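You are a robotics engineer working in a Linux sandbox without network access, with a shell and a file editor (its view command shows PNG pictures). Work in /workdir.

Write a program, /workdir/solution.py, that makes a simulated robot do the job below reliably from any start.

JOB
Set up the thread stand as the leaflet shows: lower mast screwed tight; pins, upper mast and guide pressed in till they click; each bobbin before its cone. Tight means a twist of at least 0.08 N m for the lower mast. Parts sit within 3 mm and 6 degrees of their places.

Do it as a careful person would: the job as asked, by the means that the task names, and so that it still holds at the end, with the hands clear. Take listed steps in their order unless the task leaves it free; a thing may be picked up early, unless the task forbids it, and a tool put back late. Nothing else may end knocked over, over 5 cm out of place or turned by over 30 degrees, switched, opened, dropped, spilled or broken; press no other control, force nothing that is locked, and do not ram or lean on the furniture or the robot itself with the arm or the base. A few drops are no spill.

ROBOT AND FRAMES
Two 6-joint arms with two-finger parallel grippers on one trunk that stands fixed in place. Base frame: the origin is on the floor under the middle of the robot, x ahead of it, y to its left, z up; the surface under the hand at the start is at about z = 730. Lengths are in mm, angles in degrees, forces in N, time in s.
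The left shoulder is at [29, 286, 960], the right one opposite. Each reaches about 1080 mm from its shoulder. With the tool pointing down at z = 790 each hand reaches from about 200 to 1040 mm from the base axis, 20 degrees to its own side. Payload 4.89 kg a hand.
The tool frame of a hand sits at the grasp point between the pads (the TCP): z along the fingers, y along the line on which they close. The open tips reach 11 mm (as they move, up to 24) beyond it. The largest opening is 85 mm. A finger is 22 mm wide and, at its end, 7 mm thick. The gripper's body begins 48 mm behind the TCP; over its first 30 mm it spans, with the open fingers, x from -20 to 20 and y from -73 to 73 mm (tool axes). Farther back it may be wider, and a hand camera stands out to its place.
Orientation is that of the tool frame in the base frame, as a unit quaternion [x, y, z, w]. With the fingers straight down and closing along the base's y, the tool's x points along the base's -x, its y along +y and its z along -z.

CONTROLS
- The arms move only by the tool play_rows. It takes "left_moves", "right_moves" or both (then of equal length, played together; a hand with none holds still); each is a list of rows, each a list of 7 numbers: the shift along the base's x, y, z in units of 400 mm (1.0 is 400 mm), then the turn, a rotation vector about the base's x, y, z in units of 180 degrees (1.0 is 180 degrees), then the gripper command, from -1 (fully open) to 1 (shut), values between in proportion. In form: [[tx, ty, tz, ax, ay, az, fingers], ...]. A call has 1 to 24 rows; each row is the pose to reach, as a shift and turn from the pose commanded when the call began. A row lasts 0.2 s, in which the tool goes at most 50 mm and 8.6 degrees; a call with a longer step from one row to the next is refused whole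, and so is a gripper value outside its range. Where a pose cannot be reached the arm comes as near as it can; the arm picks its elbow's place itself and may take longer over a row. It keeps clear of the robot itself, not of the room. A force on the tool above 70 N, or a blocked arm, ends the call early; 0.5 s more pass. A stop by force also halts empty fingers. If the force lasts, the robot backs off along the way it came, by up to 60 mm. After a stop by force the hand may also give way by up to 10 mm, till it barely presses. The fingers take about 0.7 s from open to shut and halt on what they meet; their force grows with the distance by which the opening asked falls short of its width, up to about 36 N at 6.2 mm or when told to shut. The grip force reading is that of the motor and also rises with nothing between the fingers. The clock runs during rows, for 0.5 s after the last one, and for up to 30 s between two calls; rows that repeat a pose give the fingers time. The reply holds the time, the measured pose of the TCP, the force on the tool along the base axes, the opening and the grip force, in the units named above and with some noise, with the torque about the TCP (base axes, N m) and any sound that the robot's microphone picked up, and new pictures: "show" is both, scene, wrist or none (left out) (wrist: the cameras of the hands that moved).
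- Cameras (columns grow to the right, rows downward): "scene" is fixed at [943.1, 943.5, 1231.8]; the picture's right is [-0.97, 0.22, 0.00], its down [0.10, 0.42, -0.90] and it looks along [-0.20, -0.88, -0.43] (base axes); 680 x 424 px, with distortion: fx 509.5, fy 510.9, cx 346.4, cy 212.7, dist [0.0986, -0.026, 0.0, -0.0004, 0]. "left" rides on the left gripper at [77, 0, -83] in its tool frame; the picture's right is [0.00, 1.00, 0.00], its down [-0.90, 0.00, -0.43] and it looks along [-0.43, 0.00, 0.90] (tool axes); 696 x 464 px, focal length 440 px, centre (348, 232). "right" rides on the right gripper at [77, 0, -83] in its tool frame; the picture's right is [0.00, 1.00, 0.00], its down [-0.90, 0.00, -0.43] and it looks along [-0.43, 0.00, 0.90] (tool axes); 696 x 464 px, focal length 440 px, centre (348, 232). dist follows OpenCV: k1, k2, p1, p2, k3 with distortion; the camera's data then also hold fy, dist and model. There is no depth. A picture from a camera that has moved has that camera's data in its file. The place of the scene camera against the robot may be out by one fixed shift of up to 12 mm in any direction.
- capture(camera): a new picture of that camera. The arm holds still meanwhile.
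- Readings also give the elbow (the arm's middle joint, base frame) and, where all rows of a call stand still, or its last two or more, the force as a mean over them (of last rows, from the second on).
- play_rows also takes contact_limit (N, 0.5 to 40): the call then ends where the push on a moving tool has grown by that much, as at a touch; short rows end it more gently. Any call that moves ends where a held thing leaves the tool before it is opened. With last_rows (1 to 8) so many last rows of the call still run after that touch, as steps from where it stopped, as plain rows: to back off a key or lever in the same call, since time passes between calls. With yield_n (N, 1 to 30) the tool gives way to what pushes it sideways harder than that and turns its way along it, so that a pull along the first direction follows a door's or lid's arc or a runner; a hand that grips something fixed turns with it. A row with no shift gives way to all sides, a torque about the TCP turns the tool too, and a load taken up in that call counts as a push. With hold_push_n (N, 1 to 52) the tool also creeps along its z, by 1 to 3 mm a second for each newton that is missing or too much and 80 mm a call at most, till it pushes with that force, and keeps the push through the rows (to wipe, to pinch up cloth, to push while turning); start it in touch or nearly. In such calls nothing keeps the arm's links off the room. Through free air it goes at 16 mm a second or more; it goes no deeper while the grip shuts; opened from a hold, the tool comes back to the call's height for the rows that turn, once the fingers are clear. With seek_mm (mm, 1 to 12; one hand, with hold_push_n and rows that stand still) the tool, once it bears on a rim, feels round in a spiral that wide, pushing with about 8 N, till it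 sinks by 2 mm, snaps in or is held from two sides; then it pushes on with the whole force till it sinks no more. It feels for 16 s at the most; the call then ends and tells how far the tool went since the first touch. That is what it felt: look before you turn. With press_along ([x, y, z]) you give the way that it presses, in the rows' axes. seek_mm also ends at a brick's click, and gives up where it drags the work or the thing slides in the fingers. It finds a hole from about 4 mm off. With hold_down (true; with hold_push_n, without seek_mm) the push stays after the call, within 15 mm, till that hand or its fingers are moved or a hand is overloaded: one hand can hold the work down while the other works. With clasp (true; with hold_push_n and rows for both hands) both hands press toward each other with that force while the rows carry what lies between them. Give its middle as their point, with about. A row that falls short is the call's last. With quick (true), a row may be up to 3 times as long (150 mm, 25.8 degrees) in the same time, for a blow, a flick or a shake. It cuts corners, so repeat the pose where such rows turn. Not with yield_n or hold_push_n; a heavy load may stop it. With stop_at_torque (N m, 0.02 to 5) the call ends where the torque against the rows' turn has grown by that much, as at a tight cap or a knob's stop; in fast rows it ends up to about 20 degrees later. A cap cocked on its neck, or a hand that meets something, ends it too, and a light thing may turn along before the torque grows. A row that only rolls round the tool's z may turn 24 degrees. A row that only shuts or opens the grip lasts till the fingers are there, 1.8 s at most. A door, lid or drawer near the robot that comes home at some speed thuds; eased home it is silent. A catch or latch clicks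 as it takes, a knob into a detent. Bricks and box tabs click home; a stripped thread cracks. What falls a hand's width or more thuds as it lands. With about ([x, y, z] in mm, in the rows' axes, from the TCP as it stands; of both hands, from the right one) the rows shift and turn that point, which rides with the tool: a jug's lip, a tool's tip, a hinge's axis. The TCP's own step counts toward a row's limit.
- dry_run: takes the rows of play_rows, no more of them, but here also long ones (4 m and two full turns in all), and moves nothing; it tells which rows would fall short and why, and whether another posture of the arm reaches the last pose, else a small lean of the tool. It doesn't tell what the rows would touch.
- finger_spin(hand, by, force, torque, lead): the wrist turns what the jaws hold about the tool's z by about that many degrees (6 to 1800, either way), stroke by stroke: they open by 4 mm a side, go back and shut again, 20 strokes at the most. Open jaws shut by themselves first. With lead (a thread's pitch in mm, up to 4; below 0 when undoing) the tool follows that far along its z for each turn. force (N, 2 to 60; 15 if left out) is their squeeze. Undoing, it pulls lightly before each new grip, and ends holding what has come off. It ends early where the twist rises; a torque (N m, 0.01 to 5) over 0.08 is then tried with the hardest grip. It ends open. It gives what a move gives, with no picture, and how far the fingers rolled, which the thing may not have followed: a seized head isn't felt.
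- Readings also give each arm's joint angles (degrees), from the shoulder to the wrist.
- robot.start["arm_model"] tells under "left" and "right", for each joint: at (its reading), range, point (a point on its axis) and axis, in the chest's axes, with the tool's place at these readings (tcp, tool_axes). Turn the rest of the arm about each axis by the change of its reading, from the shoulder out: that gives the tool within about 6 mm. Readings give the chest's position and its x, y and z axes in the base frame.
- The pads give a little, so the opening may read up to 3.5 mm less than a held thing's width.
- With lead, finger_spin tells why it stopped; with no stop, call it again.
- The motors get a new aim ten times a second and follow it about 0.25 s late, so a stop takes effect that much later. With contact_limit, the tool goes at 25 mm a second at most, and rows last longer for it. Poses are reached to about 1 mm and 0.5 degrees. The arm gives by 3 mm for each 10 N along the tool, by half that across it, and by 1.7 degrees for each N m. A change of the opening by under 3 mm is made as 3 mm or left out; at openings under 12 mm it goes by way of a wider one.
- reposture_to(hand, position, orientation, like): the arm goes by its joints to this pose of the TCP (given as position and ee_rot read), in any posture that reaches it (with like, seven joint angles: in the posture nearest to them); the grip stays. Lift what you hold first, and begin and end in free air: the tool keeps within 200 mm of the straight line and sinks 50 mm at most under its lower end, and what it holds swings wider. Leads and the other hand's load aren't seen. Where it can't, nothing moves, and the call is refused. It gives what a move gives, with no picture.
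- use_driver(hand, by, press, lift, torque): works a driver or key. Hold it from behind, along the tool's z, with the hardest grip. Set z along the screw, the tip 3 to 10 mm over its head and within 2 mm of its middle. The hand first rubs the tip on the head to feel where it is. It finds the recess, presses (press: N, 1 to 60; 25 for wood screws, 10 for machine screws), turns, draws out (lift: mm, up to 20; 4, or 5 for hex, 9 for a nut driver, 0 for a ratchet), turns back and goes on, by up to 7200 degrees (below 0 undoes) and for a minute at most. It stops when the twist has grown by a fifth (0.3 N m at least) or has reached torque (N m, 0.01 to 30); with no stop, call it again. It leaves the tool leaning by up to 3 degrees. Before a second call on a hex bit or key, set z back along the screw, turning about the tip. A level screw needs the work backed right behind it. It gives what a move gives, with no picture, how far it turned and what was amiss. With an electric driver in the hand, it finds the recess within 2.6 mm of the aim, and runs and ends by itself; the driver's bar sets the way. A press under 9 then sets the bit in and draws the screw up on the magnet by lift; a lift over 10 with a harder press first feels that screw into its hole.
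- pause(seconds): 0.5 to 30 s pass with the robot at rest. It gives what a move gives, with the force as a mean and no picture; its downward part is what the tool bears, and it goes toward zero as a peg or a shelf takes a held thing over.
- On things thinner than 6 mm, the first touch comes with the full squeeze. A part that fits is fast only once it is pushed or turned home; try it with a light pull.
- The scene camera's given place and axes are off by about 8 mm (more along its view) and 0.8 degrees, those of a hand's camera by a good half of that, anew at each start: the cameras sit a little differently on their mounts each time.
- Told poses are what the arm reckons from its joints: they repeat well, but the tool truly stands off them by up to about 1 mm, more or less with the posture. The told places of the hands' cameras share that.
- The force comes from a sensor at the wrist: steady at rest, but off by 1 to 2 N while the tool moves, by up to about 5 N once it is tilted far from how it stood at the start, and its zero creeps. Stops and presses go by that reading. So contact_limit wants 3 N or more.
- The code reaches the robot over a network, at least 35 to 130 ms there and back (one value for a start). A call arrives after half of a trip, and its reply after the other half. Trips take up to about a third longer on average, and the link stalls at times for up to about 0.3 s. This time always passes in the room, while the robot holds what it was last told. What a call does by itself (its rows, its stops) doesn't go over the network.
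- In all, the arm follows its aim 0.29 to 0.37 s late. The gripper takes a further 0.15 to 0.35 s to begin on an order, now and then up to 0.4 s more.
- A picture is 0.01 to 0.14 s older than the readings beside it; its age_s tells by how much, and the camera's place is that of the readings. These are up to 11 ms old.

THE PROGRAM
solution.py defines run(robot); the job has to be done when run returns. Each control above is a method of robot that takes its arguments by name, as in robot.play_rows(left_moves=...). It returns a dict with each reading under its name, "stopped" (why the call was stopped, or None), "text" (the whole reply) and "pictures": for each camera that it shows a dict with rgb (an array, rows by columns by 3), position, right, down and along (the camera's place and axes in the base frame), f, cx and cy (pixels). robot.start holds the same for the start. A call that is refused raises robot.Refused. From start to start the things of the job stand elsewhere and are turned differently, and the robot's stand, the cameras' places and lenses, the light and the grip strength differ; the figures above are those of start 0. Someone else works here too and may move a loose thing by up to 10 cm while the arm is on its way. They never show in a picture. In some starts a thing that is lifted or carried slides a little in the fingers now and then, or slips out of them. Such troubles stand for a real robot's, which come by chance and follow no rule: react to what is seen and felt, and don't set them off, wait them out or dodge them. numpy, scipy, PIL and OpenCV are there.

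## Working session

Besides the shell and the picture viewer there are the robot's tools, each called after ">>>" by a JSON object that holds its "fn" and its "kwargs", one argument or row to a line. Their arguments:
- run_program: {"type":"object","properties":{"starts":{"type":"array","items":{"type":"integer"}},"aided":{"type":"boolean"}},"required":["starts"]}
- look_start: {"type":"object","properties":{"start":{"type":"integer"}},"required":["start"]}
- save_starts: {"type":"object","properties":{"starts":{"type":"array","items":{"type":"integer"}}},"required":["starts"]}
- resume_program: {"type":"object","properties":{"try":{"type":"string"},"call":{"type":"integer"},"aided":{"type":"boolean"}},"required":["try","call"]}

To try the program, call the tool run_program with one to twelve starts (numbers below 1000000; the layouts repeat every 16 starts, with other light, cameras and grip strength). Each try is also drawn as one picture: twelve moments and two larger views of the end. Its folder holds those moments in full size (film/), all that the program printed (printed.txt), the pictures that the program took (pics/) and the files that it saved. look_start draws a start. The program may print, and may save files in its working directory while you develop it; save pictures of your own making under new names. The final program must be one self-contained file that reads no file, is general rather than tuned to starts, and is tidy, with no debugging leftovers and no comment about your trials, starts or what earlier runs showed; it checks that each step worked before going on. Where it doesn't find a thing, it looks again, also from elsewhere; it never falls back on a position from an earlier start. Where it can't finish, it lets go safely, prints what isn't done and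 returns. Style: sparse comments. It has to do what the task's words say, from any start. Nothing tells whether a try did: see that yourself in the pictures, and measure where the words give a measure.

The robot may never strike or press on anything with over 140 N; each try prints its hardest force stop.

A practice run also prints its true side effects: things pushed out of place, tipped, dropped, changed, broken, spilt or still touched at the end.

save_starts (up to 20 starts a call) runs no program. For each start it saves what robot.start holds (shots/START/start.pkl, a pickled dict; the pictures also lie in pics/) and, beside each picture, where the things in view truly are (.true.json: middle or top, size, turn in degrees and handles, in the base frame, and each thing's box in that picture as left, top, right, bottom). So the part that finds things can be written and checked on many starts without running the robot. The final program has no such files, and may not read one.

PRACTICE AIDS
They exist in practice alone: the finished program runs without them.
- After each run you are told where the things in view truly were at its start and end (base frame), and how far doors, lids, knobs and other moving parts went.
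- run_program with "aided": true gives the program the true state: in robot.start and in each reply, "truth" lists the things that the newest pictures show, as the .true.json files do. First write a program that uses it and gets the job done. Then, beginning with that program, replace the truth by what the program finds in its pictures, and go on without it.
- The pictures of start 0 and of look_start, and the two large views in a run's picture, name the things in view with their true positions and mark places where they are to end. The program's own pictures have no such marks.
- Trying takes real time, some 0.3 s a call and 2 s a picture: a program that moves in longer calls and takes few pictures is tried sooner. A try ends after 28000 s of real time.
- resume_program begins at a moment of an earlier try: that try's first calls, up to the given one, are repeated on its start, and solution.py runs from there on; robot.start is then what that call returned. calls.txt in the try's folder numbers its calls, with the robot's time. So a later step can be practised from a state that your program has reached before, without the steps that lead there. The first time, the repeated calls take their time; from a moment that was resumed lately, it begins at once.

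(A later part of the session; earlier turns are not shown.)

```bash
cd /workdir && cat src/10_geometry.py src/20_shapes.py src/30_arm.py
```

```text
"""Sets up the thread stand in the leaflet's order, by sight (hand cameras), touch and sound.

Lengths are in mm and angles in degrees. Poses are 4 x 4 matrices. The stand's frame lies on top of
its base, x along the row of pins and y towards the mast. A part's frame lies at its foot, z up.
"""
from dataclasses import dataclass

import cv2
import numpy as np
from numpy.linalg import inv, norm
from scipy.spatial.transform import Rotation

X, Y, Z = np.eye(3)


def unit(v):
    return v / np.maximum(norm(v, axis=-1, keepdims=True), 1e-9)


def pose(place=(0, 0, 0), axes=np.eye(3)):
    T = np.eye(4)
    T[:3, :3], T[:3, 3] = axes, place
    return T


def shift(x=0, y=0, z=0):
    return pose((x, y, z))


def turn(axis, degrees):
    return pose(axes=Rotation.from_rotvec(np.radians(degrees) * np.asarray(axis)).as_matrix())


def moved(T, by):
    return pose(T[:3, 3] + by, T[:3, :3])


def twisted(T, twist):
    """T shifted by twist[:3] and turned about its own origin by twist[3:] (radians)."""
    return pose(T[:3, 3] + twist[:3], Rotation.from_rotvec(twist[3:]).as_matrix() @ T[:3, :3])


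def twist_between(A, B):
    return np.r_[B[:3, 3] - A[:3, 3], Rotation.from_matrix(B[:3, :3] @ A[:3, :3].T).as_rotvec()]


def apply(T, points):
    return np.asarray(points, float) @ T[:3, :3].T + T[:3, 3]


def angle(a, b):
    return np.degrees(np.arctan2(norm(np.cross(a, b)), np.dot(a, b)))


def heading(v):
    return np.degrees(np.arctan2(v[1], v[0]))


def wrap(degrees):
    return (degrees + 180) % 360 - 180


def aligned(T, axis):
    """T turned the shortest way so that its z lies along axis."""
    return twisted(T, np.r_[0, 0, 0, unit(np.cross(T[:3, 2], axis)) * np.radians(angle(T[:3, 2], axis))])


def grid(*axes):
    return np.stack(np.meshgrid(*axes, indexing="ij"), -1).reshape(-1, len(axes)).astype(float)


SPINS = np.array([turn(Z, spin) for spin in range(0, 360, 15)])


# ---------------------------------------------------------------- the parts

class Turned:
    """A body of revolution. profile: (radius, height) from foot to top; rims: the circles that show as edges."""

    def __init__(self, profile, rims=(), place=np.eye(4)):
        self.radii, self.heights = np.array(profile, float).T
        self.rims, self.place, self.back = rims, place, inv(place)
        self.walls = [(a, b) for a, b in zip(profile, profile[1:]) if b[1] > a[1]]
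        self.levels = np.concatenate([np.linspace(a[1] + 0.3, b[1] - 0.3, 4) for a, b in self.walls])

    def hides(self, points, eye):
        """Tries each line of sight at some levels and where it passes nearest to the axis."""
        points = apply(self.back, points)
        ray = apply(self.back, eye) - points + 1e-6
        nearest = -np.sum((points * ray)[:, :2], 1) / np.sum(ray[:, :2] ** 2, 1)
        f = np.clip(np.c_[nearest, (self.levels - points[:, 2:]) / ray[:, 2:]], 0, 1)
        x, y, z = points.T[..., None] + f * ray.T[..., None]
        inside = np.hypot(x, y) < np.interp(z, self.heights, self.radii, 0, 0) - 0.3
        return np.any(inside & (f * norm(ray, axis=1)[:, None] > 0.8), 1)

    def outline(self, eye):
        """Points on the rims and flanks as seen from eye, and the edges' directions there."""
        eye = apply(inv(self.place), eye)
        near = unit(eye * [1, 1, 0] + 1e-6 * X)
        across = np.cross(Z, near)
        points, ways = [np.zeros((0, 3))], [np.zeros((0, 3))]
        for r, z in self.rims:
            t = np.linspace(0, 2 * np.pi, int(np.clip(3 * r, 16, 40)), endpoint=False)[:, None]
            points.append(z * Z + r * (np.cos(t) * near + np.sin(t) * across))
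            ways.append(np.cos(t) * across - np.sin(t) * near)
        for (r0, z0), (r1, z1) in self.walls:
            cos = (r0 + (r1 - r0) * (eye[2] - z0) / (z1 - z0)) / max(eye @ near, 1e-3)
            count = int(min((z1 - z0) * unit(eye - z0 * Z) @ near / 2, 20))
            for side in (-1, 1) if count > 1 and abs(cos) < 0.9 else ():
                out = cos * near + side * np.sqrt(1 - cos ** 2) * across
                way = (z1 - z0) * Z + (r1 - r0) * out
                points.append(z0 * Z + r0 * out + np.linspace(0, 1, count + 2)[1:-1, None] * way)
                ways.append(np.tile(unit(way), (count, 1)))
        return apply(self.place, np.vstack(points)), np.vstack(ways) @ self.place[:3, :3].T

    def solids(self):
        for (r0, z0), (r1, z1) in self.walls:
            cuts = np.linspace(0, 1, 1 + max(1, int(np.ceil(abs(r1 - r0) / 2.5))))
            for f0, f1 in zip(cuts, cuts[1:]):
                r = max(r0 + f0 * (r1 - r0), r0 + f1 * (r1 - r0))
                yield self.place @ shift(z=z0 + (f0 + f1) / 2 * (z1 - z0)), (r, 0, (f1 - f0) * (z1 - z0) / 2)


class Lines:
    """Flat rectangles (left, right, front, back) and circles (x, y, radius) in the plane z = 0."""

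    def __init__(self, rectangles=(), circles=(), spacing=6):
        points, ways = [], []
        for x0, x1, y0, y1 in rectangles:
            for way, line in ((X, grid(np.arange(x0 + 12, x1 - 11, spacing), [y0, y1], [0])),
                              (Y, grid([x0, x1], np.arange(y0 + 12, y1 - 11, spacing), [0]))):
                points.append(line)
                ways.append(np.tile(way, (len(line), 1)))
        t = np.linspace(0, 2 * np.pi, 20, endpoint=False)[:, None]
        for x, y, r in circles:
            points.append([x, y, 0] + r * (np.cos(t) * X + np.sin(t) * Y))
            ways.append(np.cos(t) * Y - np.sin(t) * X)
        self.points, self.ways = np.vstack(points), np.vstack(ways)

    def outline(self, eye):
        return self.points, self.ways


class Shape:
    def __init__(self, *pieces):
        self.pieces = pieces
        self.solids = [solid for piece in pieces for solid in piece.solids()]
        balls = []
        for place, (r, _, half) in self.solids:
            ring = [(0, 0)] if r < 8 else [(r - 3) * turn(Z, a)[:2, 0] for a in range(0, 360, 45)]
            for z in np.linspace(-half, half, 2 + int(half / 5)) * max(0, 1 - 3 / half):
                balls += [[*apply(place, [x, y, z]), min(r, 3)] for x, y in ring]
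        self.balls = np.array(balls)
        self.middle = self.balls[:, :3].mean(0)
        self.size = norm(self.balls[:, :3] - self.middle, axis=1).max() + 3
        self.top = pieces[0].heights[-1]

    def balls_at(self, T):
        return np.c_[apply(T, self.balls[:, :3]), self.balls[:, 3]]

    def outline(self, eye):
        points, ways = map(np.vstack, zip(*(piece.outline(eye) for piece in self.pieces)))
        shown = ~np.any([piece.hides(points, eye) for piece in self.pieces], 0)
        return points[shown], ways[shown]


def in_sight(points, eye, things):
    """Which of the points none of the things (shape, pose) hides."""
    shown, rays = np.ones(len(points), bool), unit(points - eye)
    for shape, T in things:
        if len(points) and norm(np.cross(rays, apply(T, shape.middle) - eye), axis=1).min() < shape.size:
            back = inv(T)
            for piece in shape.pieces:
                shown &= ~piece.hides(apply(back, points), apply(back, eye))
    return shown


def solids_of(things):
    return [(T @ place, half) for shape, T in things for place, half in shape.solids]


def box(x0, x1, y0, y1, z0, z1, frame=np.eye(4)):
    """A solid is a pose and half sizes; a half size of zero in y makes it a cylinder."""
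    return frame @ shift((x0 + x1) / 2, (y0 + y1) / 2, (z0 + z1) / 2), ((x1 - x0) / 2, (y1 - y0) / 2, (z1 - z0) / 2)


ROW, STUD_Y, PEG_Y = (-80, 0, 80), 54, -52
BASE_HEIGHT, MAT_HEIGHT, TABLE_Z = 16, 8.5, 730
BASE_GILDING = Lines([(-117.5, 117.5, -67.5, 67.5)], [(x, 0, 8.25) for x in ROW])
MAT_EDGES = Lines([(-422, 422, -157, 157)], spacing=12)
STUD = Shape(Turned([(4, 0), (4, 13.5)], [(3.3, 13.5)]))
PEG = Shape(Turned([(2.7, 0), (2.7, 15)], [(2.3, 15)]))
CUP = Shape(Turned([(11, 0), (11, 19)], [(11, 19)]))
RED, CREAM, TEAL = (-0.55, 0.9, -0.18), (0.45, 0.16, -0.25), (0.1, -0.43, -0.15)
WHITE, BLACK, STEEL, BRASSY = (0.5, 0.12, -0.15), (-0.75, 0.18, -0.15), (0, 0.15, -0.12), (0, 0.17, -0.3)


@dataclass(eq=False)
class Kind:
    name: str
    shape: Shape
    colour: tuple       # log green, log red/green and log blue/green, less those of the mat
    hold: float         # the height on its axis at which it is gripped
    depth: float        # how far the fingertips go beyond that
    lying: float        # its tilt when it lies on its side
    travel: float       # how far it slides from first touch to its seat
    click: float = 0    # the push that snaps it in, if it snaps
    rack: Shape = None  # what it is stored in or on
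    thread: float = 0   # how much of the travel is made by screwing

    @property
    def width(self):
        body = self.shape.pieces[0]
        return 2 * np.interp(self.hold - self.depth, body.heights, body.radii)


@dataclass(eq=False)
class Part:
    kind: Kind
    pose: np.ndarray = None     # None while it is held or missing
    seated: bool = False


@dataclass
class Load:
    part: Part
    inside: np.ndarray          # the part's pose in the tool frame
    width: float

    @property
    def hold(self):
        """The height on the part's axis that is nearest to the pads."""
        return apply(inv(self.inside), 14 * Z)[2]

    def balls(self):
        return self.part.kind.shape.balls_at(self.inside)


CONE = Shape(Turned([(23, 0), (27.1, 10), (17.5, 88.2), (8.7, 89), (8.7, 95)], [(27.1, 10), (17.5, 88.2), (8.7, 95), (5.5, 95)]))
BOBBIN = Shape(Turned([(9.75, 0), (9.75, 11.2)], [(9.75, 1), (9.75, 10.9), (4, 10.9)]))
LOWER_MAST = Kind("lower mast", Shape(Turned([(12.7, 0), (12.7, 16), (7, 16), (7, 100)], [(12.7, 0), (12.7, 16), (7, 16), (7, 100), (4.3, 100)])),
                  BRASSY, hold=82, depth=12, lying=93.5, travel=13.5, rack=STUD, thread=4)
PIN = Kind("pin", Shape(Turned([(4, 0), (4, 124.7), (2.7, 126)], [(3.9, 0.5), (4, 124.7), (2.7, 126)])),
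           STEEL, hold=112, depth=10, lying=90, travel=12, click=21, rack=CUP)
HOLDER = Kind("cone holder", Shape(Turned([(24, 0), (24, 3), (15, 3), (11.5, 40)], [(24, 0), (24, 3), (4.1, 40)])),
              WHITE, hold=30, depth=8, lying=109, travel=114)
CONES = [Kind(f"{name} cone", CONE, colour, hold=70, depth=12, lying=97, travel=110)
         for name, colour in (("red", RED), ("cream", CREAM), ("teal", TEAL))]
CAP = Kind("cap", Shape(Turned([(14, 0), (14, 2.5), (8.4, 2.5), (8.4, 19), (4, 21)], [(14, 0), (14, 2.5), (8.4, 19)])),
           BLACK, hold=12, depth=6, lying=109, travel=15)
BOBBINS = [Kind(f"{name} bobbin", BOBBIN, colour, hold=6, depth=3.5, lying=90, travel=15)
           for name, colour in (("red", RED), ("cream", CREAM), ("teal", TEAL))]
UPPER_MAST = Kind("upper mast", Shape(Turned([(3.9, 0), (3.9, 20), (6.9, 20), (6.9, 32), (5, 32), (5, 104), (3.4, 104), (3.4, 115), (2.3, 116)],
                                             [(3.9, 1), (6.9, 20), (6.9, 32), (5, 32), (5, 104), (3.4, 115), (2.3, 116)])),
                  STEEL, hold=90, depth=10, lying=91.4, travel=19, click=24, rack=CUP)
GUIDE = Kind("guide", Shape(Turned([(8.2, 0), (8.2, 16), (4, 18)], [(8.2, 16)]),
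                            Turned([(1.5, 8), (1.5, 45)], place=shift(z=1.5) @ turn(X, 90)),
                            *[Turned([(1.5, 9), (1.5, 71)], place=shift(0, -54, 1.5) @ turn(Y, a)) for a in (90, -90)],
                            *[Turned([(8.8, 0), (8.8, 3)], [(8.8, 3), (4.2, 3)], shift(x, -54)) for x in ROW]),
             (0.3, 0.12, -0.12), hold=11, depth=6, lying=165, travel=12, click=30)

# The leaflet's steps: what goes where in the stand's frame.
STEPS = [(LOWER_MAST, (0, STUD_Y, 0)),
         *[(PIN, (x, 0, -12)) for x in ROW],
         *[(HOLDER, (x, 0, 0)) for x in ROW],
         *[(cone, (x, 0, 4)) for cone, x in zip(CONES, ROW)],
         *[(CAP, (x, 0, 99)) for x in ROW],
         *[(bobbin, (x, PEG_Y, 0)) for bobbin, x in zip(BOBBINS, ROW)],
         (UPPER_MAST, (0, STUD_Y, 81)),
         (GUIDE, (0, STUD_Y, 185))]


# ---------------------------------------------------------------- the robot

FINGERS_DOWN = turn(Y, 180)
CAMERA = shift(77.1, 0, -82.6) @ turn(Y, -25.4) @ turn(Z, 90)
WIDEST, PAD_HALF = 85, 11
UPPER_ARM, FOREARM, WRIST_ASIDE, WRIST_LINK, WRIST_TO_TCP = 425, 392, 134, 100, 242
SHOULDERS = {"left": np.array([60., 420, 960]), "right": np.array([60., -420, 960])}
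ROW_MM, ROW_DEGREES, CALL_ROWS = 42, 8, 24
GIVE = 0.53                   # mm for each newton
STAND_OFF, SPARE = 70, 16     # how far back the hand takes its last look, and how much wider than a part it opens


class Lost(Exception):
    """A step went wrong in a way that a fresh look may mend."""


def tool_turn(yaw, tilt):
    """Fingers down, then tilted forward (the camera sinks), then turned about the vertical."""
    return turn(Z, yaw) @ turn(Y, -tilt) @ FINGERS_DOWN


def fingertip(opening):
    """How far the tips stand beyond the TCP: they swing on 57 mm links."""
    return 24 - 57.15 * (1 - np.cos(np.arcsin(opening / 114.3 - 0.103)))


def hand_balls(opening):
    """Balls (x, y, z, radius) in the tool frame that fill the gripper and its camera."""
    y, z = opening / 2, fingertip(opening)
    finger = np.vstack([
        grid([-11, 0, 11], [y, y + 6.5], [z], [0]),
        grid([-7.5, 0, 7.5], [y + 3.5], z - np.arange(4, 36, 6), [3.5]),
        grid([-4, 4], [y + 7], z - np.arange(15, 46, 8), [6]),
        *[grid([-7, 7], [(1 - f) * (y + 23) + f * (y / 10 + 60)], [(1 - f) * (z - 48) - f * 70], [10]) for f in (0, 0.33, 0.67, 1)],
        grid([-13, 0, 13], [y / 2 + 9], [z / 2 - 50], [7]),
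        grid([-14, -7, 0, 7, 14], [0, 10, 20], [-54], [6]),
        grid([0], [8, 25], [-68, -86], [21]),
        grid([0], [48], [-74], [14]),
    ])
    flange = np.c_[31 * SPINS[::2, :2, 0], np.tile([-109, 8], (12, 1))]
    trunk = grid([0], [0], [-130, -155, -185, -215], [42])
    socket = grid([-38, -50], [-8, 8], [-87, -100, -113], [8])
    camera = [[45, 0, -117, 8], [56, 0, -112, 8], [66, 0, -107, 8], [85, 0, -97, 21]]
    return np.vstack([finger, finger * [1, -1, 1, 1], flange, trunk, socket, camera])


def posture(side, poses):
    """For tool poses (n, 4, 4): how near each is to the arm's limits (1 or more: beyond them), the last
    joint's angle, balls (n, k, 4) that fill the wrist and forearm, and the upper arm's ends (n, 2, 3)."""
    mirror = np.array([1, 1 if side == "left" else -1, 1])
    tcp, x, z = (poses[:, :3, 3] - SHOULDERS[side]) * mirror, poses[:, :3, 0] * mirror, poses[:, :3, 2] * mirror
    wrist = tcp - WRIST_TO_TCP * z
    pan = np.arctan2(wrist[:, 1], wrist[:, 0]) + np.arcsin(np.minimum(WRIST_ASIDE / norm(wrist[:, :2], axis=1), 1))
    out = np.c_[np.cos(pan), np.sin(pan), 0 * pan]
    aside = np.cross(Z, out)
    link = unit(np.cross(z, aside))
    end = wrist - WRIST_LINK * link + WRIST_ASIDE * aside
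    ahead, span = np.sum(end * out, 1), norm(end, axis=1)
    bend = np.arccos(np.clip((span ** 2 - UPPER_ARM ** 2 - FOREARM ** 2) / (2 * UPPER_ARM * FOREARM), -1, 1))
    lift = np.arctan2(ahead, end[:, 2]) - np.arctan2(FOREARM * np.sin(bend), UPPER_ARM + FOREARM * np.cos(bend))
    roll = np.degrees(np.arctan2(np.sum(np.cross(link, x) * z, 1), -np.sum(link * x, 1)))
    strain = np.max([(span - 740) / 72, (198 - span) / 50, (260 - ahead) / 170, (abs(roll) - 150) / 21,
                     (abs(np.sum(z * aside, 1)) - 0.7) / 0.23, 0 * span], axis=0)
    elbow = UPPER_ARM * (np.sin(lift)[:, None] * out + np.cos(lift)[:, None] * Z)
    middles = [wrist, wrist + 30 * link, end - WRIST_ASIDE * aside, end - 65 * aside, end, end + 30 * aside]
    middles += [end + f * (elbow - end) for f in (0.2, 0.4, 0.6)]
    middles = np.stack(middles, 1) * mirror + SHOULDERS[side]
    upper = np.stack([-WRIST_ASIDE * aside, elbow - WRIST_ASIDE * aside], 1) * mirror + SHOULDERS[side]
    return strain, roll, np.concatenate([middles, np.full(middles.shape[:2] + (1,), 52.)], 2), upper


def line(start, goal, extra_turn=0):
    """Closely spaced poses from start to goal; extra_turn sends the hand the other way round."""
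    yaw = wrap(2 * np.degrees(np.arctan2(*Rotation.from_matrix(goal[:3, :3] @ start[:3, :3].T).as_quat()[2:])))
    rest = twist_between(start, pose(goal[:3, 3], turn(Z, -yaw)[:3, :3] @ goal[:3, :3]))
    yaw = np.radians(yaw + extra_turn)
    f = np.linspace(0, 1, 2 + int(max(norm(rest[:3]) / 10, np.hypot(yaw, norm(rest[3:])) / 0.06)))[:, None]
    poses = np.tile(start, (len(f), 1, 1))
    poses[:, :3, :3] = (Rotation.from_rotvec(f * yaw * Z) * Rotation.from_rotvec(f * rest[3:])).as_matrix() @ start[:3, :3]
    poses[:, :3, 3] += f * rest[:3]
    return poses


def paced(path, step):
    """Poses for rows along a path (its start left out), easing in and out."""
    twists = [twist_between(A, B) for A, B in zip(path, path[1:])]
    effort = np.cumsum([0] + [max(norm(t[:3]) / step, np.degrees(norm(t[3:])) / ROW_DEGREES, 1e-6) for t in twists])
    pace = np.ones(int(np.ceil(effort[-1])))
    if len(pace) > 2:
        pace = np.r_[0.5, pace[1:], 0.5]
    spots = np.interp(np.cumsum(pace)[:-1] / pace.sum() * effort[-1], effort, np.arange(len(path)))
    return [twisted(path[int(s)], s % 1 * twists[int(s)]) for s in spots] + [path[-1]]


class Hand:
    def __init__(self, robot, side):
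        self.robot, self.side = robot, side
        self.mount = np.eye(4)      # the camera's true pose in its told one
        self.bias = np.zeros(6)     # the tool's pose by the last picture, less that by the readings
        self.calibrated = self.clicked = False
        self.load = None
        self.fingers = WIDEST
        self.note(robot.start)

    def note(self, reply, aim=None):
        """Takes in a reply. pose is where the tool is; aim is where it is told to be, and lies beyond in a push."""
        self.reply = reply
        self.clicked |= any(line.startswith("heard") and ("snap" in line or "click" in line) for line in reply["text"].splitlines())
        self.opening = reply[self.side + "_opening"]
        self.pose = twisted(pose(reply[self.side + "_position"], Rotation.from_quat(reply[self.side + "_ee_rot"]).as_matrix()), self.bias)
        self.stopped = reply["stopped"] or ("out of reach" if "out of reach" in reply["text"] else None)
        self.aim = self.pose if aim is None or self.stopped else aim
        return reply

    def play(self, poses, **options):
        """Plays the poses as rows. Returns why they were stopped, or None."""
        for first in range(0, len(poses), CALL_ROWS):
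            chunk = poses[first:first + CALL_ROWS]
            rows = [[*(twist_between(self.aim, T) / np.repeat([400, np.pi], 3)).tolist(), 1 - 2 * self.fingers / WIDEST] for T in chunk]
            try:
                self.note(self.robot.play_rows(**{self.side + "_moves": rows}, **options), None if "hold_push_n" in options else chunk[-1])
            except self.robot.Refused as refusal:
                raise Lost(f"a move was refused: {refusal}")
            if self.load and self.opening < self.load.width - 5:
                self.load = None
                raise Lost("it slipped out of the fingers")
            if self.stopped:
                break
        return self.stopped

    def follow(self, poses):
        """Moves through free air and lets the arm settle. If it meets something, it goes back a little."""
        trail = [self.aim] + poses
        stopped = self.play(poses + poses[-1:])
        if stopped:
            here = np.argmin([norm(twist_between(T, self.pose) * np.repeat([1, 200], 3)) for T in trail])
            self.play(paced(line(self.aim, trail[max(here - 2, 0)]), 15))
        if stopped or norm(self.pose[:3, 3] - poses[-1][:3, 3]) > 6:
            raise Lost(f"the {self.side} arm fell short of its pose ({stopped})")

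    def move(self, goal, step=15):
        self.follow(paced(line(self.aim, goal), step))

    def feel(self, by, force, step=2.5, first=0):
        """Shifts the aim slowly by this much, after a first small jump. True if the tool met something on the way."""
        poses = paced(line(moved(self.aim, first), moved(self.aim, first + by)), step)
        return bool(self.play(poses + poses[-1:], contact_limit=force))

    def push_down(self, way, force):
        """Lowers the tool by way and on, so that it pushes with this force on what stops it there or before."""
        self.feel((self.pose[2, 3] - self.aim[2, 3] - way - GIVE * force - 1) * Z, force, 1.5 if way < 20 else 5)

    def relax(self):
        if norm(self.aim[:3, 3] - self.pose[:3, 3]) > 2:
            self.play([moved(self.aim, self.pose[:3, 3] - self.aim[:3, 3])])

    def set_fingers(self, opening):
        self.fingers = float(min(opening, WIDEST))
        if opening:
            self.load = None
        if abs(self.fingers - self.opening) > 3:
            self.play([self.aim])

    def back_off(self):
        self.relax()
        if self.fingers < 1 < self.opening:
            self.set_fingers(self.opening + SPARE)
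        self.move(self.aim @ shift(z=-STAND_OFF), 12)

    def load_pose(self):
        return self.pose @ self.load.inside

    def balls(self, poses, opening=None, load=None):
        """Balls (n, k, 4) that fill hand, load and forearm at these poses."""
        own = hand_balls(max(self.opening, self.fingers) if opening is None else opening)
        if load is not None:
            own = np.vstack([own, load])
        middles = np.einsum("nij,kj->nki", poses[:, :3, :3], own[:, :3]) + poses[:, None, :3, 3]
        radii = np.broadcast_to(own[:, 3:], middles.shape[:2] + (1,))
        return np.concatenate([np.concatenate([middles, radii], 2), posture(self.side, poses)[2]], 1)

    def solids(self, T):
        """What the other arm must keep clear of when this one's tool is at T."""
        shoulder, elbow = posture(self.side, T[None])[3][0]
        upper = aligned(pose((shoulder + elbow) / 2), elbow - shoulder), (75, 0, UPPER_ARM / 2 + 75)
        return [upper] + [(pose(b[:3]), (b[3] + 15, 0, b[3] + 15)) for b in self.balls(T[None])[0] if b[3] > 20]

    def snap(self):
        view = View(self.robot.capture(camera=self.side)["pictures"][self.side], self)
        self.bias += twist_between(self.pose, view.tool)
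        self.pose = self.aim = view.tool
        return view
```

```bash
cd /workdir && cat src/40_room.py src/50_vision.py
```

```text
# ---------------------------------------------------------------- keeping clear

def clearance(balls, solids):
    """For balls (n, k, 4): the least gap to the solids, one figure for each of the n."""
    gap = np.full(balls.shape[:2], 60.)
    for place, (hx, hy, hz) in solids:
        reach = np.abs(place[:3, :3]) @ [hx, hy or hx, hz] + 30
        near = np.all(np.abs(balls[..., :3] - place[:3, 3]) < reach + balls[..., 3:], 2)
        p = np.abs((balls[near, :3] - place[:3, 3]) @ place[:3, :3])
        q = p - [hx, hy, hz] if hy else np.c_[norm(p[:, :2], axis=1) - hx, p[:, 2] - hz]
        gap[near] = np.minimum(gap[near], norm(np.maximum(q, 0), axis=1) + np.minimum(q.max(1), 0) - balls[near, 3])
    return gap.min(1)


def furniture(mat):
    """The robot's own mount, the walls, and the leaflet that stands behind the mat."""
    solids = [box(-200, 170, -590, 590, 700, 802)] + [(pose(shoulder - 40 * Z), (85, 0, 125)) for shoulder in SHOULDERS.values()]
    solids += [box(-2000, 2000, 500, 900, -100, 1500, mat), box(1400, 1800, -2000, 2000, -100, 1500, mat)]
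    return solids + [box(-195, 195, 250, 400, -20, 110, mat), box(-213, 213, 0, 302, -25, 2, mat @ shift(0, 171, -8) @ turn(X, 60))]


def lifted(hand, T, height):
    """T raised to this height, and drawn in towards the shoulder if the arm could not reach it there."""
    T = moved(T, max(0, height - T[2, 3]) * Z)
    inward = unit((SHOULDERS[hand.side] - T[:3, 3]) * [1, 1, 0])
    options = np.array([moved(T, d * inward) for d in (0, 20, 40, 70, 100, 150, -40, -80)])
    return options[np.argmin(np.maximum(posture(hand.side, options)[0], 0.8))]


def swung(hand, path, drawn_in):
    """The path bent so that the wrist swings round the shoulder, drawn in by so much half way."""
    wrist = (path[:, :2, 3] - WRIST_TO_TCP * path[:, :2, 2] - SHOULDERS[hand.side][:2]) @ [1, 1j]
    f = np.linspace(0, 1, len(path))
    radius = abs(wrist[0]) * (1 - f) + abs(wrist[-1]) * f - drawn_in * np.sin(np.pi * f)
    bent = radius * np.exp(1j * (np.angle(wrist[0]) * (1 - f) + np.angle(wrist[-1]) * f)) - wrist
    path = path.copy()
    path[:, :2, 3] += np.c_[bent.real, bent.imag]
    return path


def route(hand, goal, solids, lowest):
    """The lowest free way to goal (up, across, down) as poses for rows."""
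    load = None if hand.load is None else hand.load.balls()

    def gaps(poses):
        return clearance(hand.balls(np.array(poses), load=load), solids)

    def workable(path):
        strain, roll, *_ = posture(hand.side, path)
        return strain.max() < max(1, strain[0] + 0.02) and np.abs(np.diff(roll)).max() < 40

    start_gap, goal_gap = gaps([hand.aim, goal])
    low = max(lowest, min(hand.aim[2, 3], goal[2, 3]))
    for margin in (20, 8, 2):
        for height in np.arange(low, 1180, 25):
            a, b = lifted(hand, hand.aim, height), lifted(hand, goal, height)
            straight = [line(a, b, extra) for extra in (0, 360, -360)]
            for across in filter(workable, straight + [swung(hand, p, d) for d in (0, 90, -70) for p in straight]):
                legs = [line(hand.aim, a), across, line(b, goal)]
                path = np.concatenate(legs)
                away = norm(path[:, None, :3, 3] - [hand.aim[:3, 3], goal[:3, 3]], axis=2)
                wanted = np.minimum(margin, np.min([start_gap - 2, goal_gap - 2] + away * 0.08, 1))
                if workable(path) and np.all(gaps(path) >= wanted):
                    legs = [paced(leg, 30 if hand.load else ROW_MM) for leg in legs if np.ptp(leg, axis=0).max() > 1e-6]
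                    return [T for leg in legs for T in leg + leg[-1:]] or [goal]
    raise Lost(f"no free way for the {hand.side} hand")


def viewpoints(hand, point, distance, solids, yaw=None, tilt=-15):
    """Free tool poses that have point in view, those first that come nearest to this yaw and tilt."""
    options = grid(np.arange(-180, 180, 15), [-28, -15, 0, 15, 30, 45], [0.8, 1, 1.25])
    poses = np.array([tool_turn((yaw or 0) + dy, t) for dy, t, _ in options])
    sight = CAMERA[:3, :3] @ unit(np.array([0, -0.1, 1]))
    poses[:, :3, 3] = point - distance * options[:, 2:] * (poses[:, :3, :3] @ sight) - poses[:, :3, :3] @ CAMERA[:3, 3]
    strain, roll, *_ = posture(hand.side, poses)
    turning = abs(roll - posture(hand.side, hand.aim[None])[1]) / 150 if yaw is None else abs(options[:, 0]) / 60
    cost = turning + abs(options[:, 1] - tilt) / 15 + 5 * abs(options[:, 2] - 1) + strain
    poses = poses[[i for i in np.argsort(cost) if strain[i] < 0.85][:120]]
    return poses[clearance(hand.balls(poses, WIDEST), solids) > 20] if len(poses) else poses


def grips(kind):
    """Ways to hold a part, the plainest first: a cost, and the tool's poses in the part's frame all round its axis."""
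    options = [(abs(tilt - 2) / 20 + less / 4 + lower / 12, tilt, kind.depth - less, kind.hold - lower)
               for tilt in (*range(-60, 61, 10), -75, 75, -90) for less in (0, 2, 4, 7, 10, 12, 14, 16) if kind.depth - less > -4.5
               for lower in ((0, 22, 44) if kind.rack and abs(tilt) > 55 else (0,))]
    for cost, tilt, depth, hold in sorted(options):
        yield cost, SPINS @ shift(z=hold) @ tool_turn(0, tilt) @ shift(z=depth - fingertip(kind.width))


def stance(hand, kind, place, grasps, rise, ground, solids):
    """For each grasp on a part at place: how awkward it is to come in, and to lift the part by rise (inf: not at all)."""
    tools = place @ grasps
    poses = np.array([tools @ shift(z=-d) for d in np.linspace(0, STAND_OFF, 4)] + [shift(z=h) @ tools for h in (rise / 2, rise + 10)])
    strain = posture(hand.side, poses.reshape(-1, 4, 4))[0].reshape(len(poses), -1).max(0)
    cost = np.where(strain < 0.9, 2 * strain ** 2, np.inf)
    for opening in (kind.width + 8, kind.width + SPARE):
        if len(fine := np.flatnonzero(np.isfinite(cost))):
            cost[fine[clearance(hand.balls(tools[fine], opening), ground + solids_of([(kind.shape, place)])) < 1.5]] = np.inf
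    if len(fine := np.flatnonzero(np.isfinite(cost))):
        gap = clearance(hand.balls(poses[:, fine].reshape(-1, 4, 4), kind.width + SPARE), solids).reshape(len(poses), -1).min(0)
        cost[fine] += np.interp(gap, (2.5, 4, 6, 9, 16), (5, 3, 1.4, 0.6, 0), left=np.inf)
    return cost


# ---------------------------------------------------------------- seeing

class View:
    def __init__(self, picture, hand):
        self.picture, self.hand, self.opening = picture, hand, hand.opening
        axes = Rotation.from_matrix(np.c_[picture["right"], picture["down"], picture["along"]]).as_matrix()
        self.told = pose(picture["position"], axes)
        self.tool = self.told @ inv(CAMERA)
        self.lens = np.array([[picture["f"], 0, picture["cx"]], [0, picture["f"], picture["cy"]], [0, 0, 1]])
        self.maps = {}

    @property
    def camera(self):
        return self.told @ self.hand.mount

    def project(self, points):
        camera = self.camera
        q = (points - camera[:3, 3]) @ camera[:3, :3]
        return np.clip(q[..., :2] / np.maximum(q[..., 2:], 1), -1.5, 1.5) * self.lens[0, 0] + self.lens[:2, 2]

    def map(self, name):
        if name not in self.maps:
            self.maps[name] = self.unhidden(name == "around load") if name in ("open", "around load") else self.filtered(name)
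        return self.maps[name]

    def read(self, name, pixels):
        flat = np.float32(pixels).reshape(-1, pixels.shape[-2], 2)
        values = cv2.remap(self.map(name), flat, None, cv2.INTER_LINEAR)
        return values.reshape(pixels.shape[:-1] + values.shape[2:])

    def sees(self, points):
        return self.read("open", self.project(points)) > 0.9

    def unhidden(self, holding):
        """1 where the fingers don't hide the scene."""
        mask = np.zeros(self.picture["rgb"].shape[:2], np.float32)
        mask[4:-4, 4:-4] = 1
        y, z = self.opening / 2, fingertip(self.opening)
        back = 6 if holding else -12
        for block in (grid([back, 12], [y - 0.5, y + 14], [z + 1, z - 50]),
                      grid([back, 14], [y + 6, y + 36], [z - 38, z - 60]),
                      np.r_[grid([back * 1.7, 20], [y + 14], [z - 34]), grid([back * 1.7, 20], [y / 2 + 4], [-60])]):
            for side in (-1, 1):
                corners = self.project(apply(self.tool, block * [1, side, 1]))
                cv2.fillConvexPoly(mask, cv2.convexHull(np.int32(corners)), 0)
        return mask

    def filtered(self, name):
        rgb = cv2.GaussianBlur(np.float32(self.picture["rgb"]), (0, 0), 0.7)
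        if name == "tone":
            return np.sqrt(rgb + 4)
        if name == "gilt":
            return cv2.morphologyEx((rgb[..., 0] + rgb[..., 1]) / 2 - rgb[..., 2], cv2.MORPH_TOPHAT, np.ones((11, 11))) / 40
        r, g, b = cv2.split(np.log(rgb + 6))
        if name == "colour":
            return cv2.merge([g, r - g, b - g])
        lit = np.clip((b - np.median(b) + 0.3) / 0.5, 0, 1)
        warm, cool = np.percentile((b - r)[lit > 0.5], (25, 96))
        return lit * np.clip((b - r - warm) / max(cool - warm, 0.3), 0, 1)


def match_edges(view, shape, T, reach, held, screens):
    """Looks across each edge of the shape at pose T for the picture's edge (for the gilding: its line).
    Returns the points, the pixels a millimetre's move of each would make, the misses in pixels and the strengths."""
    camera = view.camera
    points, ways = shape.outline(apply(inv(T), camera[:3, 3]))
    points, ways = apply(T, points), ways @ T[:3, :3].T
    pixels = view.project(points)
    keep = (view.read("around load" if held else "open", pixels) > 0.9) & in_sight(points, camera[:3, 3], screens)
    points, ways, pixels = points[keep], ways[keep], pixels[keep]
    if not len(points):
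        return points, points, np.zeros(0), np.zeros(0)
    along = unit(view.project(points + 0.1 * ways) - pixels)
    across = along[:, ::-1] * [1, -1]
    offsets = np.arange(-reach - 1, reach + 1.1, 0.5)
    probes = pixels[:, None] + offsets[:, None] * across[:, None]
    if shape is BASE_GILDING:
        signal = sum(view.read("gilt", probes + d * along[:, None]) for d in (-1, 0, 1)) / 3
        signal = (signal[:, :-2] + signal[:, 1:-1] + signal[:, 2:]) / 3
    elif shape is MAT_EDGES:
        blue = view.read("blue", probes)
        signal = 8 * abs(blue[:, 2:] - blue[:, :-2])
    else:
        tone = sum(view.read("tone", probes + d * along[:, None]) for d in (-1, 0, 1)) / 3
        signal = norm(tone[:, 2:] - tone[:, :-2], axis=2) / 0.6
    before, middle, after, offsets = signal[:, :-2], signal[:, 1:-1], signal[:, 2:], offsets[2:-2]
    peaks = np.where((middle >= before) & (middle > after), middle / (middle + 1), 0)
    pick = np.arange(len(points)), np.argmax(peaks * np.exp(-0.5 * (offsets / reach) ** 2), 1)
    bow = np.maximum(2 * middle[pick] - before[pick] - after[pick], 1e-6)
    miss = offsets[pick[1]] + np.clip(0.25 * (after[pick] - before[pick]) / bow, -0.25, 0.25)
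    pull = np.stack([np.sum((view.project(points + 0.1 * d) - pixels) * across, 1) for d in (X, Y, Z)], 1) / 0.1
    return points, pull, miss, np.minimum(2 * peaks[pick], 1)


def fit(shape, T, views, leeway, reaches=(5, 4, 3, 2, 2), screens=(), pivot=0, held=False, hand=None):
    """Draws the shape from pose T onto the views' edges. leeway: how far it may be off along and about x, y, z (of the
    tool if held, else of the base frame), turning at the height pivot. With a hand, its camera's mount is fitted too.
    Returns the pose and the share of its edges that the pictures bear out."""
    frame = views[0].tool[:3, :3] if held else np.eye(3)
    spread = np.r_[leeway[:3], np.radians(leeway[3:])]
    prior = np.zeros((12, 12))
    prior[:6, :6] = np.kron(np.eye(2), frame.T) / spread[:, None]
    prior[6:, 6:] = np.diag(np.repeat([1 / 5, 1 / 0.01] if hand else [1e4, 1e4], 3))
    start = now = T @ shift(z=pivot)
    for reach in reaches:
        rows, misses, strengths = [], [], []
        for view in views:
            points, pull, miss, strength = match_edges(view, shape, now @ shift(z=-pivot), reach, held, screens)
            axes, eye = view.camera[:3, :3], view.camera[:3, 3]
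            rows.append(np.c_[pull, np.cross(points - now[:3, 3], pull), -pull @ axes, -np.cross(points - eye, pull) @ axes])
            misses.append(miss)
            strengths.append(strength)
        if sum(map(len, rows)) < 12:
            return T, 0
        rows, misses, strengths = np.vstack(rows), np.concatenate(misses), np.concatenate(strengths)
        back = prior @ np.r_[twist_between(now, start), twist_between(hand.mount, np.eye(4)) if hand else np.zeros(6)]
        step = np.zeros(12)
        for slack in (reach, reach / 2, reach / 4, reach / 4):
            weights = strengths / (1 + ((misses - rows @ step) / slack) ** 2) / 2
            step = np.linalg.solve(rows.T * weights @ rows + prior.T @ prior, rows.T * weights @ misses + prior.T @ back)
        now = twisted(now, step[:6])
        if hand:
            hand.mount = hand.mount @ twisted(np.eye(4), step[6:])
    return now @ shift(z=-pivot), np.mean(strengths * np.exp(-0.5 * (misses - rows @ step) ** 2))


class Plan:
    """The views drawn onto level planes over a frame, in square cells; rows run along its y.
    Edges that the earlier plan has too count for less."""
    PAD = 80

    def __init__(self, views, frame, half, cell, earlier=None):
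        self.views, self.frame, self.half, self.cell, self.earlier = views, frame, np.array(half), cell, earlier
        self.size = tuple(int(2 * h / cell) + 1 for h in half)
        self.slices = {}

    def place(self, spot):
        return self.frame @ shift(*np.array(spot) * self.cell - self.half)

    def draw(self, view, name, height=0):
        warp = view.lens @ (inv(view.camera) @ self.place((0, 0)) @ shift(z=height))[:3, [0, 1, 3]] * [self.cell, self.cell, 1]
        return cv2.warpPerspective(view.map(name), warp, self.size, flags=cv2.INTER_LINEAR | cv2.WARP_INVERSE_MAP)

    def match(self, name, level, pattern, reach, yaws):
        """Slides and turns pattern(x, y) over the mean of a map, less level. Returns the best pose."""
        seen = [self.draw(view, "open") for view in self.views]
        plan = sum(s * (np.minimum(self.draw(v, name), 1) - level) for s, v in zip(seen, self.views)) / np.maximum(sum(seen), 1)
        x, y = np.meshgrid(*[np.arange(-(reach // self.cell), reach // self.cell + 1) * self.cell] * 2)
        found = []
        for yaw in yaws:
            c, s = turn(Z, yaw)[:2, 0]
            match = cv2.filter2D(plan, -1, np.float32(pattern(c * x + s * y, c * y - s * x)), borderType=cv2.BORDER_CONSTANT)
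            found.append((match.max(), cv2.minMaxLoc(match)[3], yaw))
        _, spot, yaw = max(found)
        return self.place(spot) @ turn(Z, yaw)

    def edges(self, height):
        """The edges on which the views agree at this height, as vectors of twice the gradient's angle."""
        if height not in self.slices:
            total, count = 0, 0.5
            for view in self.views:
                seen, tone = cv2.erode(self.draw(view, "open", height), None), self.draw(view, "tone", height)
                gx, gy = cv2.Sobel(tone, -1, 1, 0, scale=1 / 8), cv2.Sobel(tone, -1, 0, 1, scale=1 / 8)
                a, b = (gx * gx - gy * gy) @ np.ones(3, np.float32), (gx * gy) @ np.full(3, 2, np.float32)
                total, count = total + np.array([a, b]) * (seen / (cv2.magnitude(a, b) + 0.2)), count + seen
            self.slices[height] = now = np.pad(total / count, ((0, 0), (self.PAD,) * 2, (self.PAD,) * 2))
            if self.earlier:
                now *= 1 - 0.7 * np.clip(np.sum(now * self.earlier.edges(height), 0) / (np.sum(now * now, 0) + 1e-4), 0, 1)
        return self.slices[height]

    def points(self):
        return apply(self.frame, grid(*(np.arange(n) * self.cell - h for n, h in zip(self.size, self.half)), [0]))

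    def candidates(self, shape, rests, allowed, count):
        """The poses, each one of the rests slid over the plan, at which the shape's outline from above fits best."""
        scores = np.zeros((len(rests), *self.size[::-1]), np.float32)
        for score, rest in zip(scores, rests):
            points, ways = shape.outline(apply(inv(rest), 3000 * Z))
            points, ways = apply(rest, points), ways @ rest[:3, :3].T
            level = abs(ways[:, 2]) < 0.75
            for (x, y, z), way in zip(points[level], ways[level]):
                i, j = self.PAD + round(y / self.cell), self.PAD + round(x / self.cell)
                a, b = self.edges(4 * round(z / 4))[:, i:i + self.size[1], j:j + self.size[0]]
                twice = 2 * np.arctan2(way[1], way[0])
                cv2.scaleAdd(a, -np.cos(twice) / level.sum(), score, score)
                cv2.scaleAdd(b, -np.sin(twice) / level.sum(), score, score)
        best = scores.max(0) * allowed.reshape(self.size).T
        peaks = np.argwhere((best == cv2.dilate(best, np.ones((11, 11)))) & (best > 0.08))
        peaks = peaks[np.argsort(-best[tuple(peaks.T)])][:count]
        return [self.place((j, i)) @ rests[scores[:, i, j].argmax()] for i, j in peaks]


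def facing_robot(T):
    """T or T turned half round, whichever has its y point away from the robot."""
    return T if T[:2, 1] @ T[:2, 3] > 0 else T @ turn(Z, 180)


def find_mat(views):
    def pattern(x, y):
        beyond = np.maximum(abs(x) - 422, abs(y) - 157)
        inside, around = beyond < 0, (beyond > 0) & (beyond < 40)
        return inside / inside.sum() - around / around.sum()

    plan = Plan(views, shift(630, 0, TABLE_Z + MAT_HEIGHT), (560, 1100), 10)
    return facing_robot(plan.match("blue", 0.3, pattern, 540, range(0, 180, 2)))


def find_base(view, mat):
    def pattern(x, y):
        off = np.min([abs(np.maximum(abs(x) - 117.5, abs(y) - 67.5))] + [abs(np.hypot(x - u, y) - 8.25) for u in ROW], 0)
        line, halo = np.exp(-(off / 2.5) ** 2), np.exp(-(off / 9) ** 2)
        return line / line.sum() - halo / halo.sum()

    base = Plan([view], mat @ shift(z=BASE_HEIGHT), (330, 250), 2).match("gilt", 0, pattern, 150, range(-90, 90, 2))
    return fit(BASE_GILDING, base, [view], (10, 10, 10, 1, 1, 3), (8, 6, 4, 3, 2))


def resting(shape, tilt, yaw_step, ground):
    """Poses of a shape with this tilt that touch the height ground, its middle over the origin."""
    T = turn(X, tilt) @ shift(*-shape.middle)
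    lowest = min(apply(T @ p.place, np.c_[0 * p.radii, side * p.radii, p.heights])[:, 2].min() for p in shape.pieces for side in (-1, 1))
    return [turn(Z, yaw) @ moved(T, (ground - lowest) * Z) for yaw in range(0, 360, yaw_step)]


def best_views(kind, T, views, screens=(), share=0.55):
    """The nearest six of the views that show at least this share of a part."""
    body = apply(T, kind.shape.balls[:, :3])
    showing = [view for view in views if view.sees(body).mean() > share
               and np.mean(view.sees(body) & in_sight(body, view.camera[:3, 3], screens)) > share]
    return sorted(showing, key=lambda view: norm(view.camera[:3, 3] - T[:3, 3]))[:6]


def colour_match(kind, T, views, bare):
    """How well the colour at T, against that of the nearest bare points of the mat, suits this kind: 1 if none suits better."""
    bare = bare[np.argsort(norm(bare - T[:3, 3], axis=1))]
    body, colours = apply(T, kind.shape.balls[:, :3]), []
    for view in views:
        own, around = (view.read("colour", view.project(points[view.sees(points)][:300].tolist() + [T[:3, 3]])) for points in (body, bare))
        colours.append(np.median(own, 0) - np.median(around, 0))
    known = [kind.colour] + [other.colour for other, _ in STEPS]
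    misfit = np.sum(((np.median(colours, 0) - known) / [0.8, 0.4, 0.5]) ** 2, 1)
    return np.exp(0.25 * (misfit.min() - misfit[0]))
```

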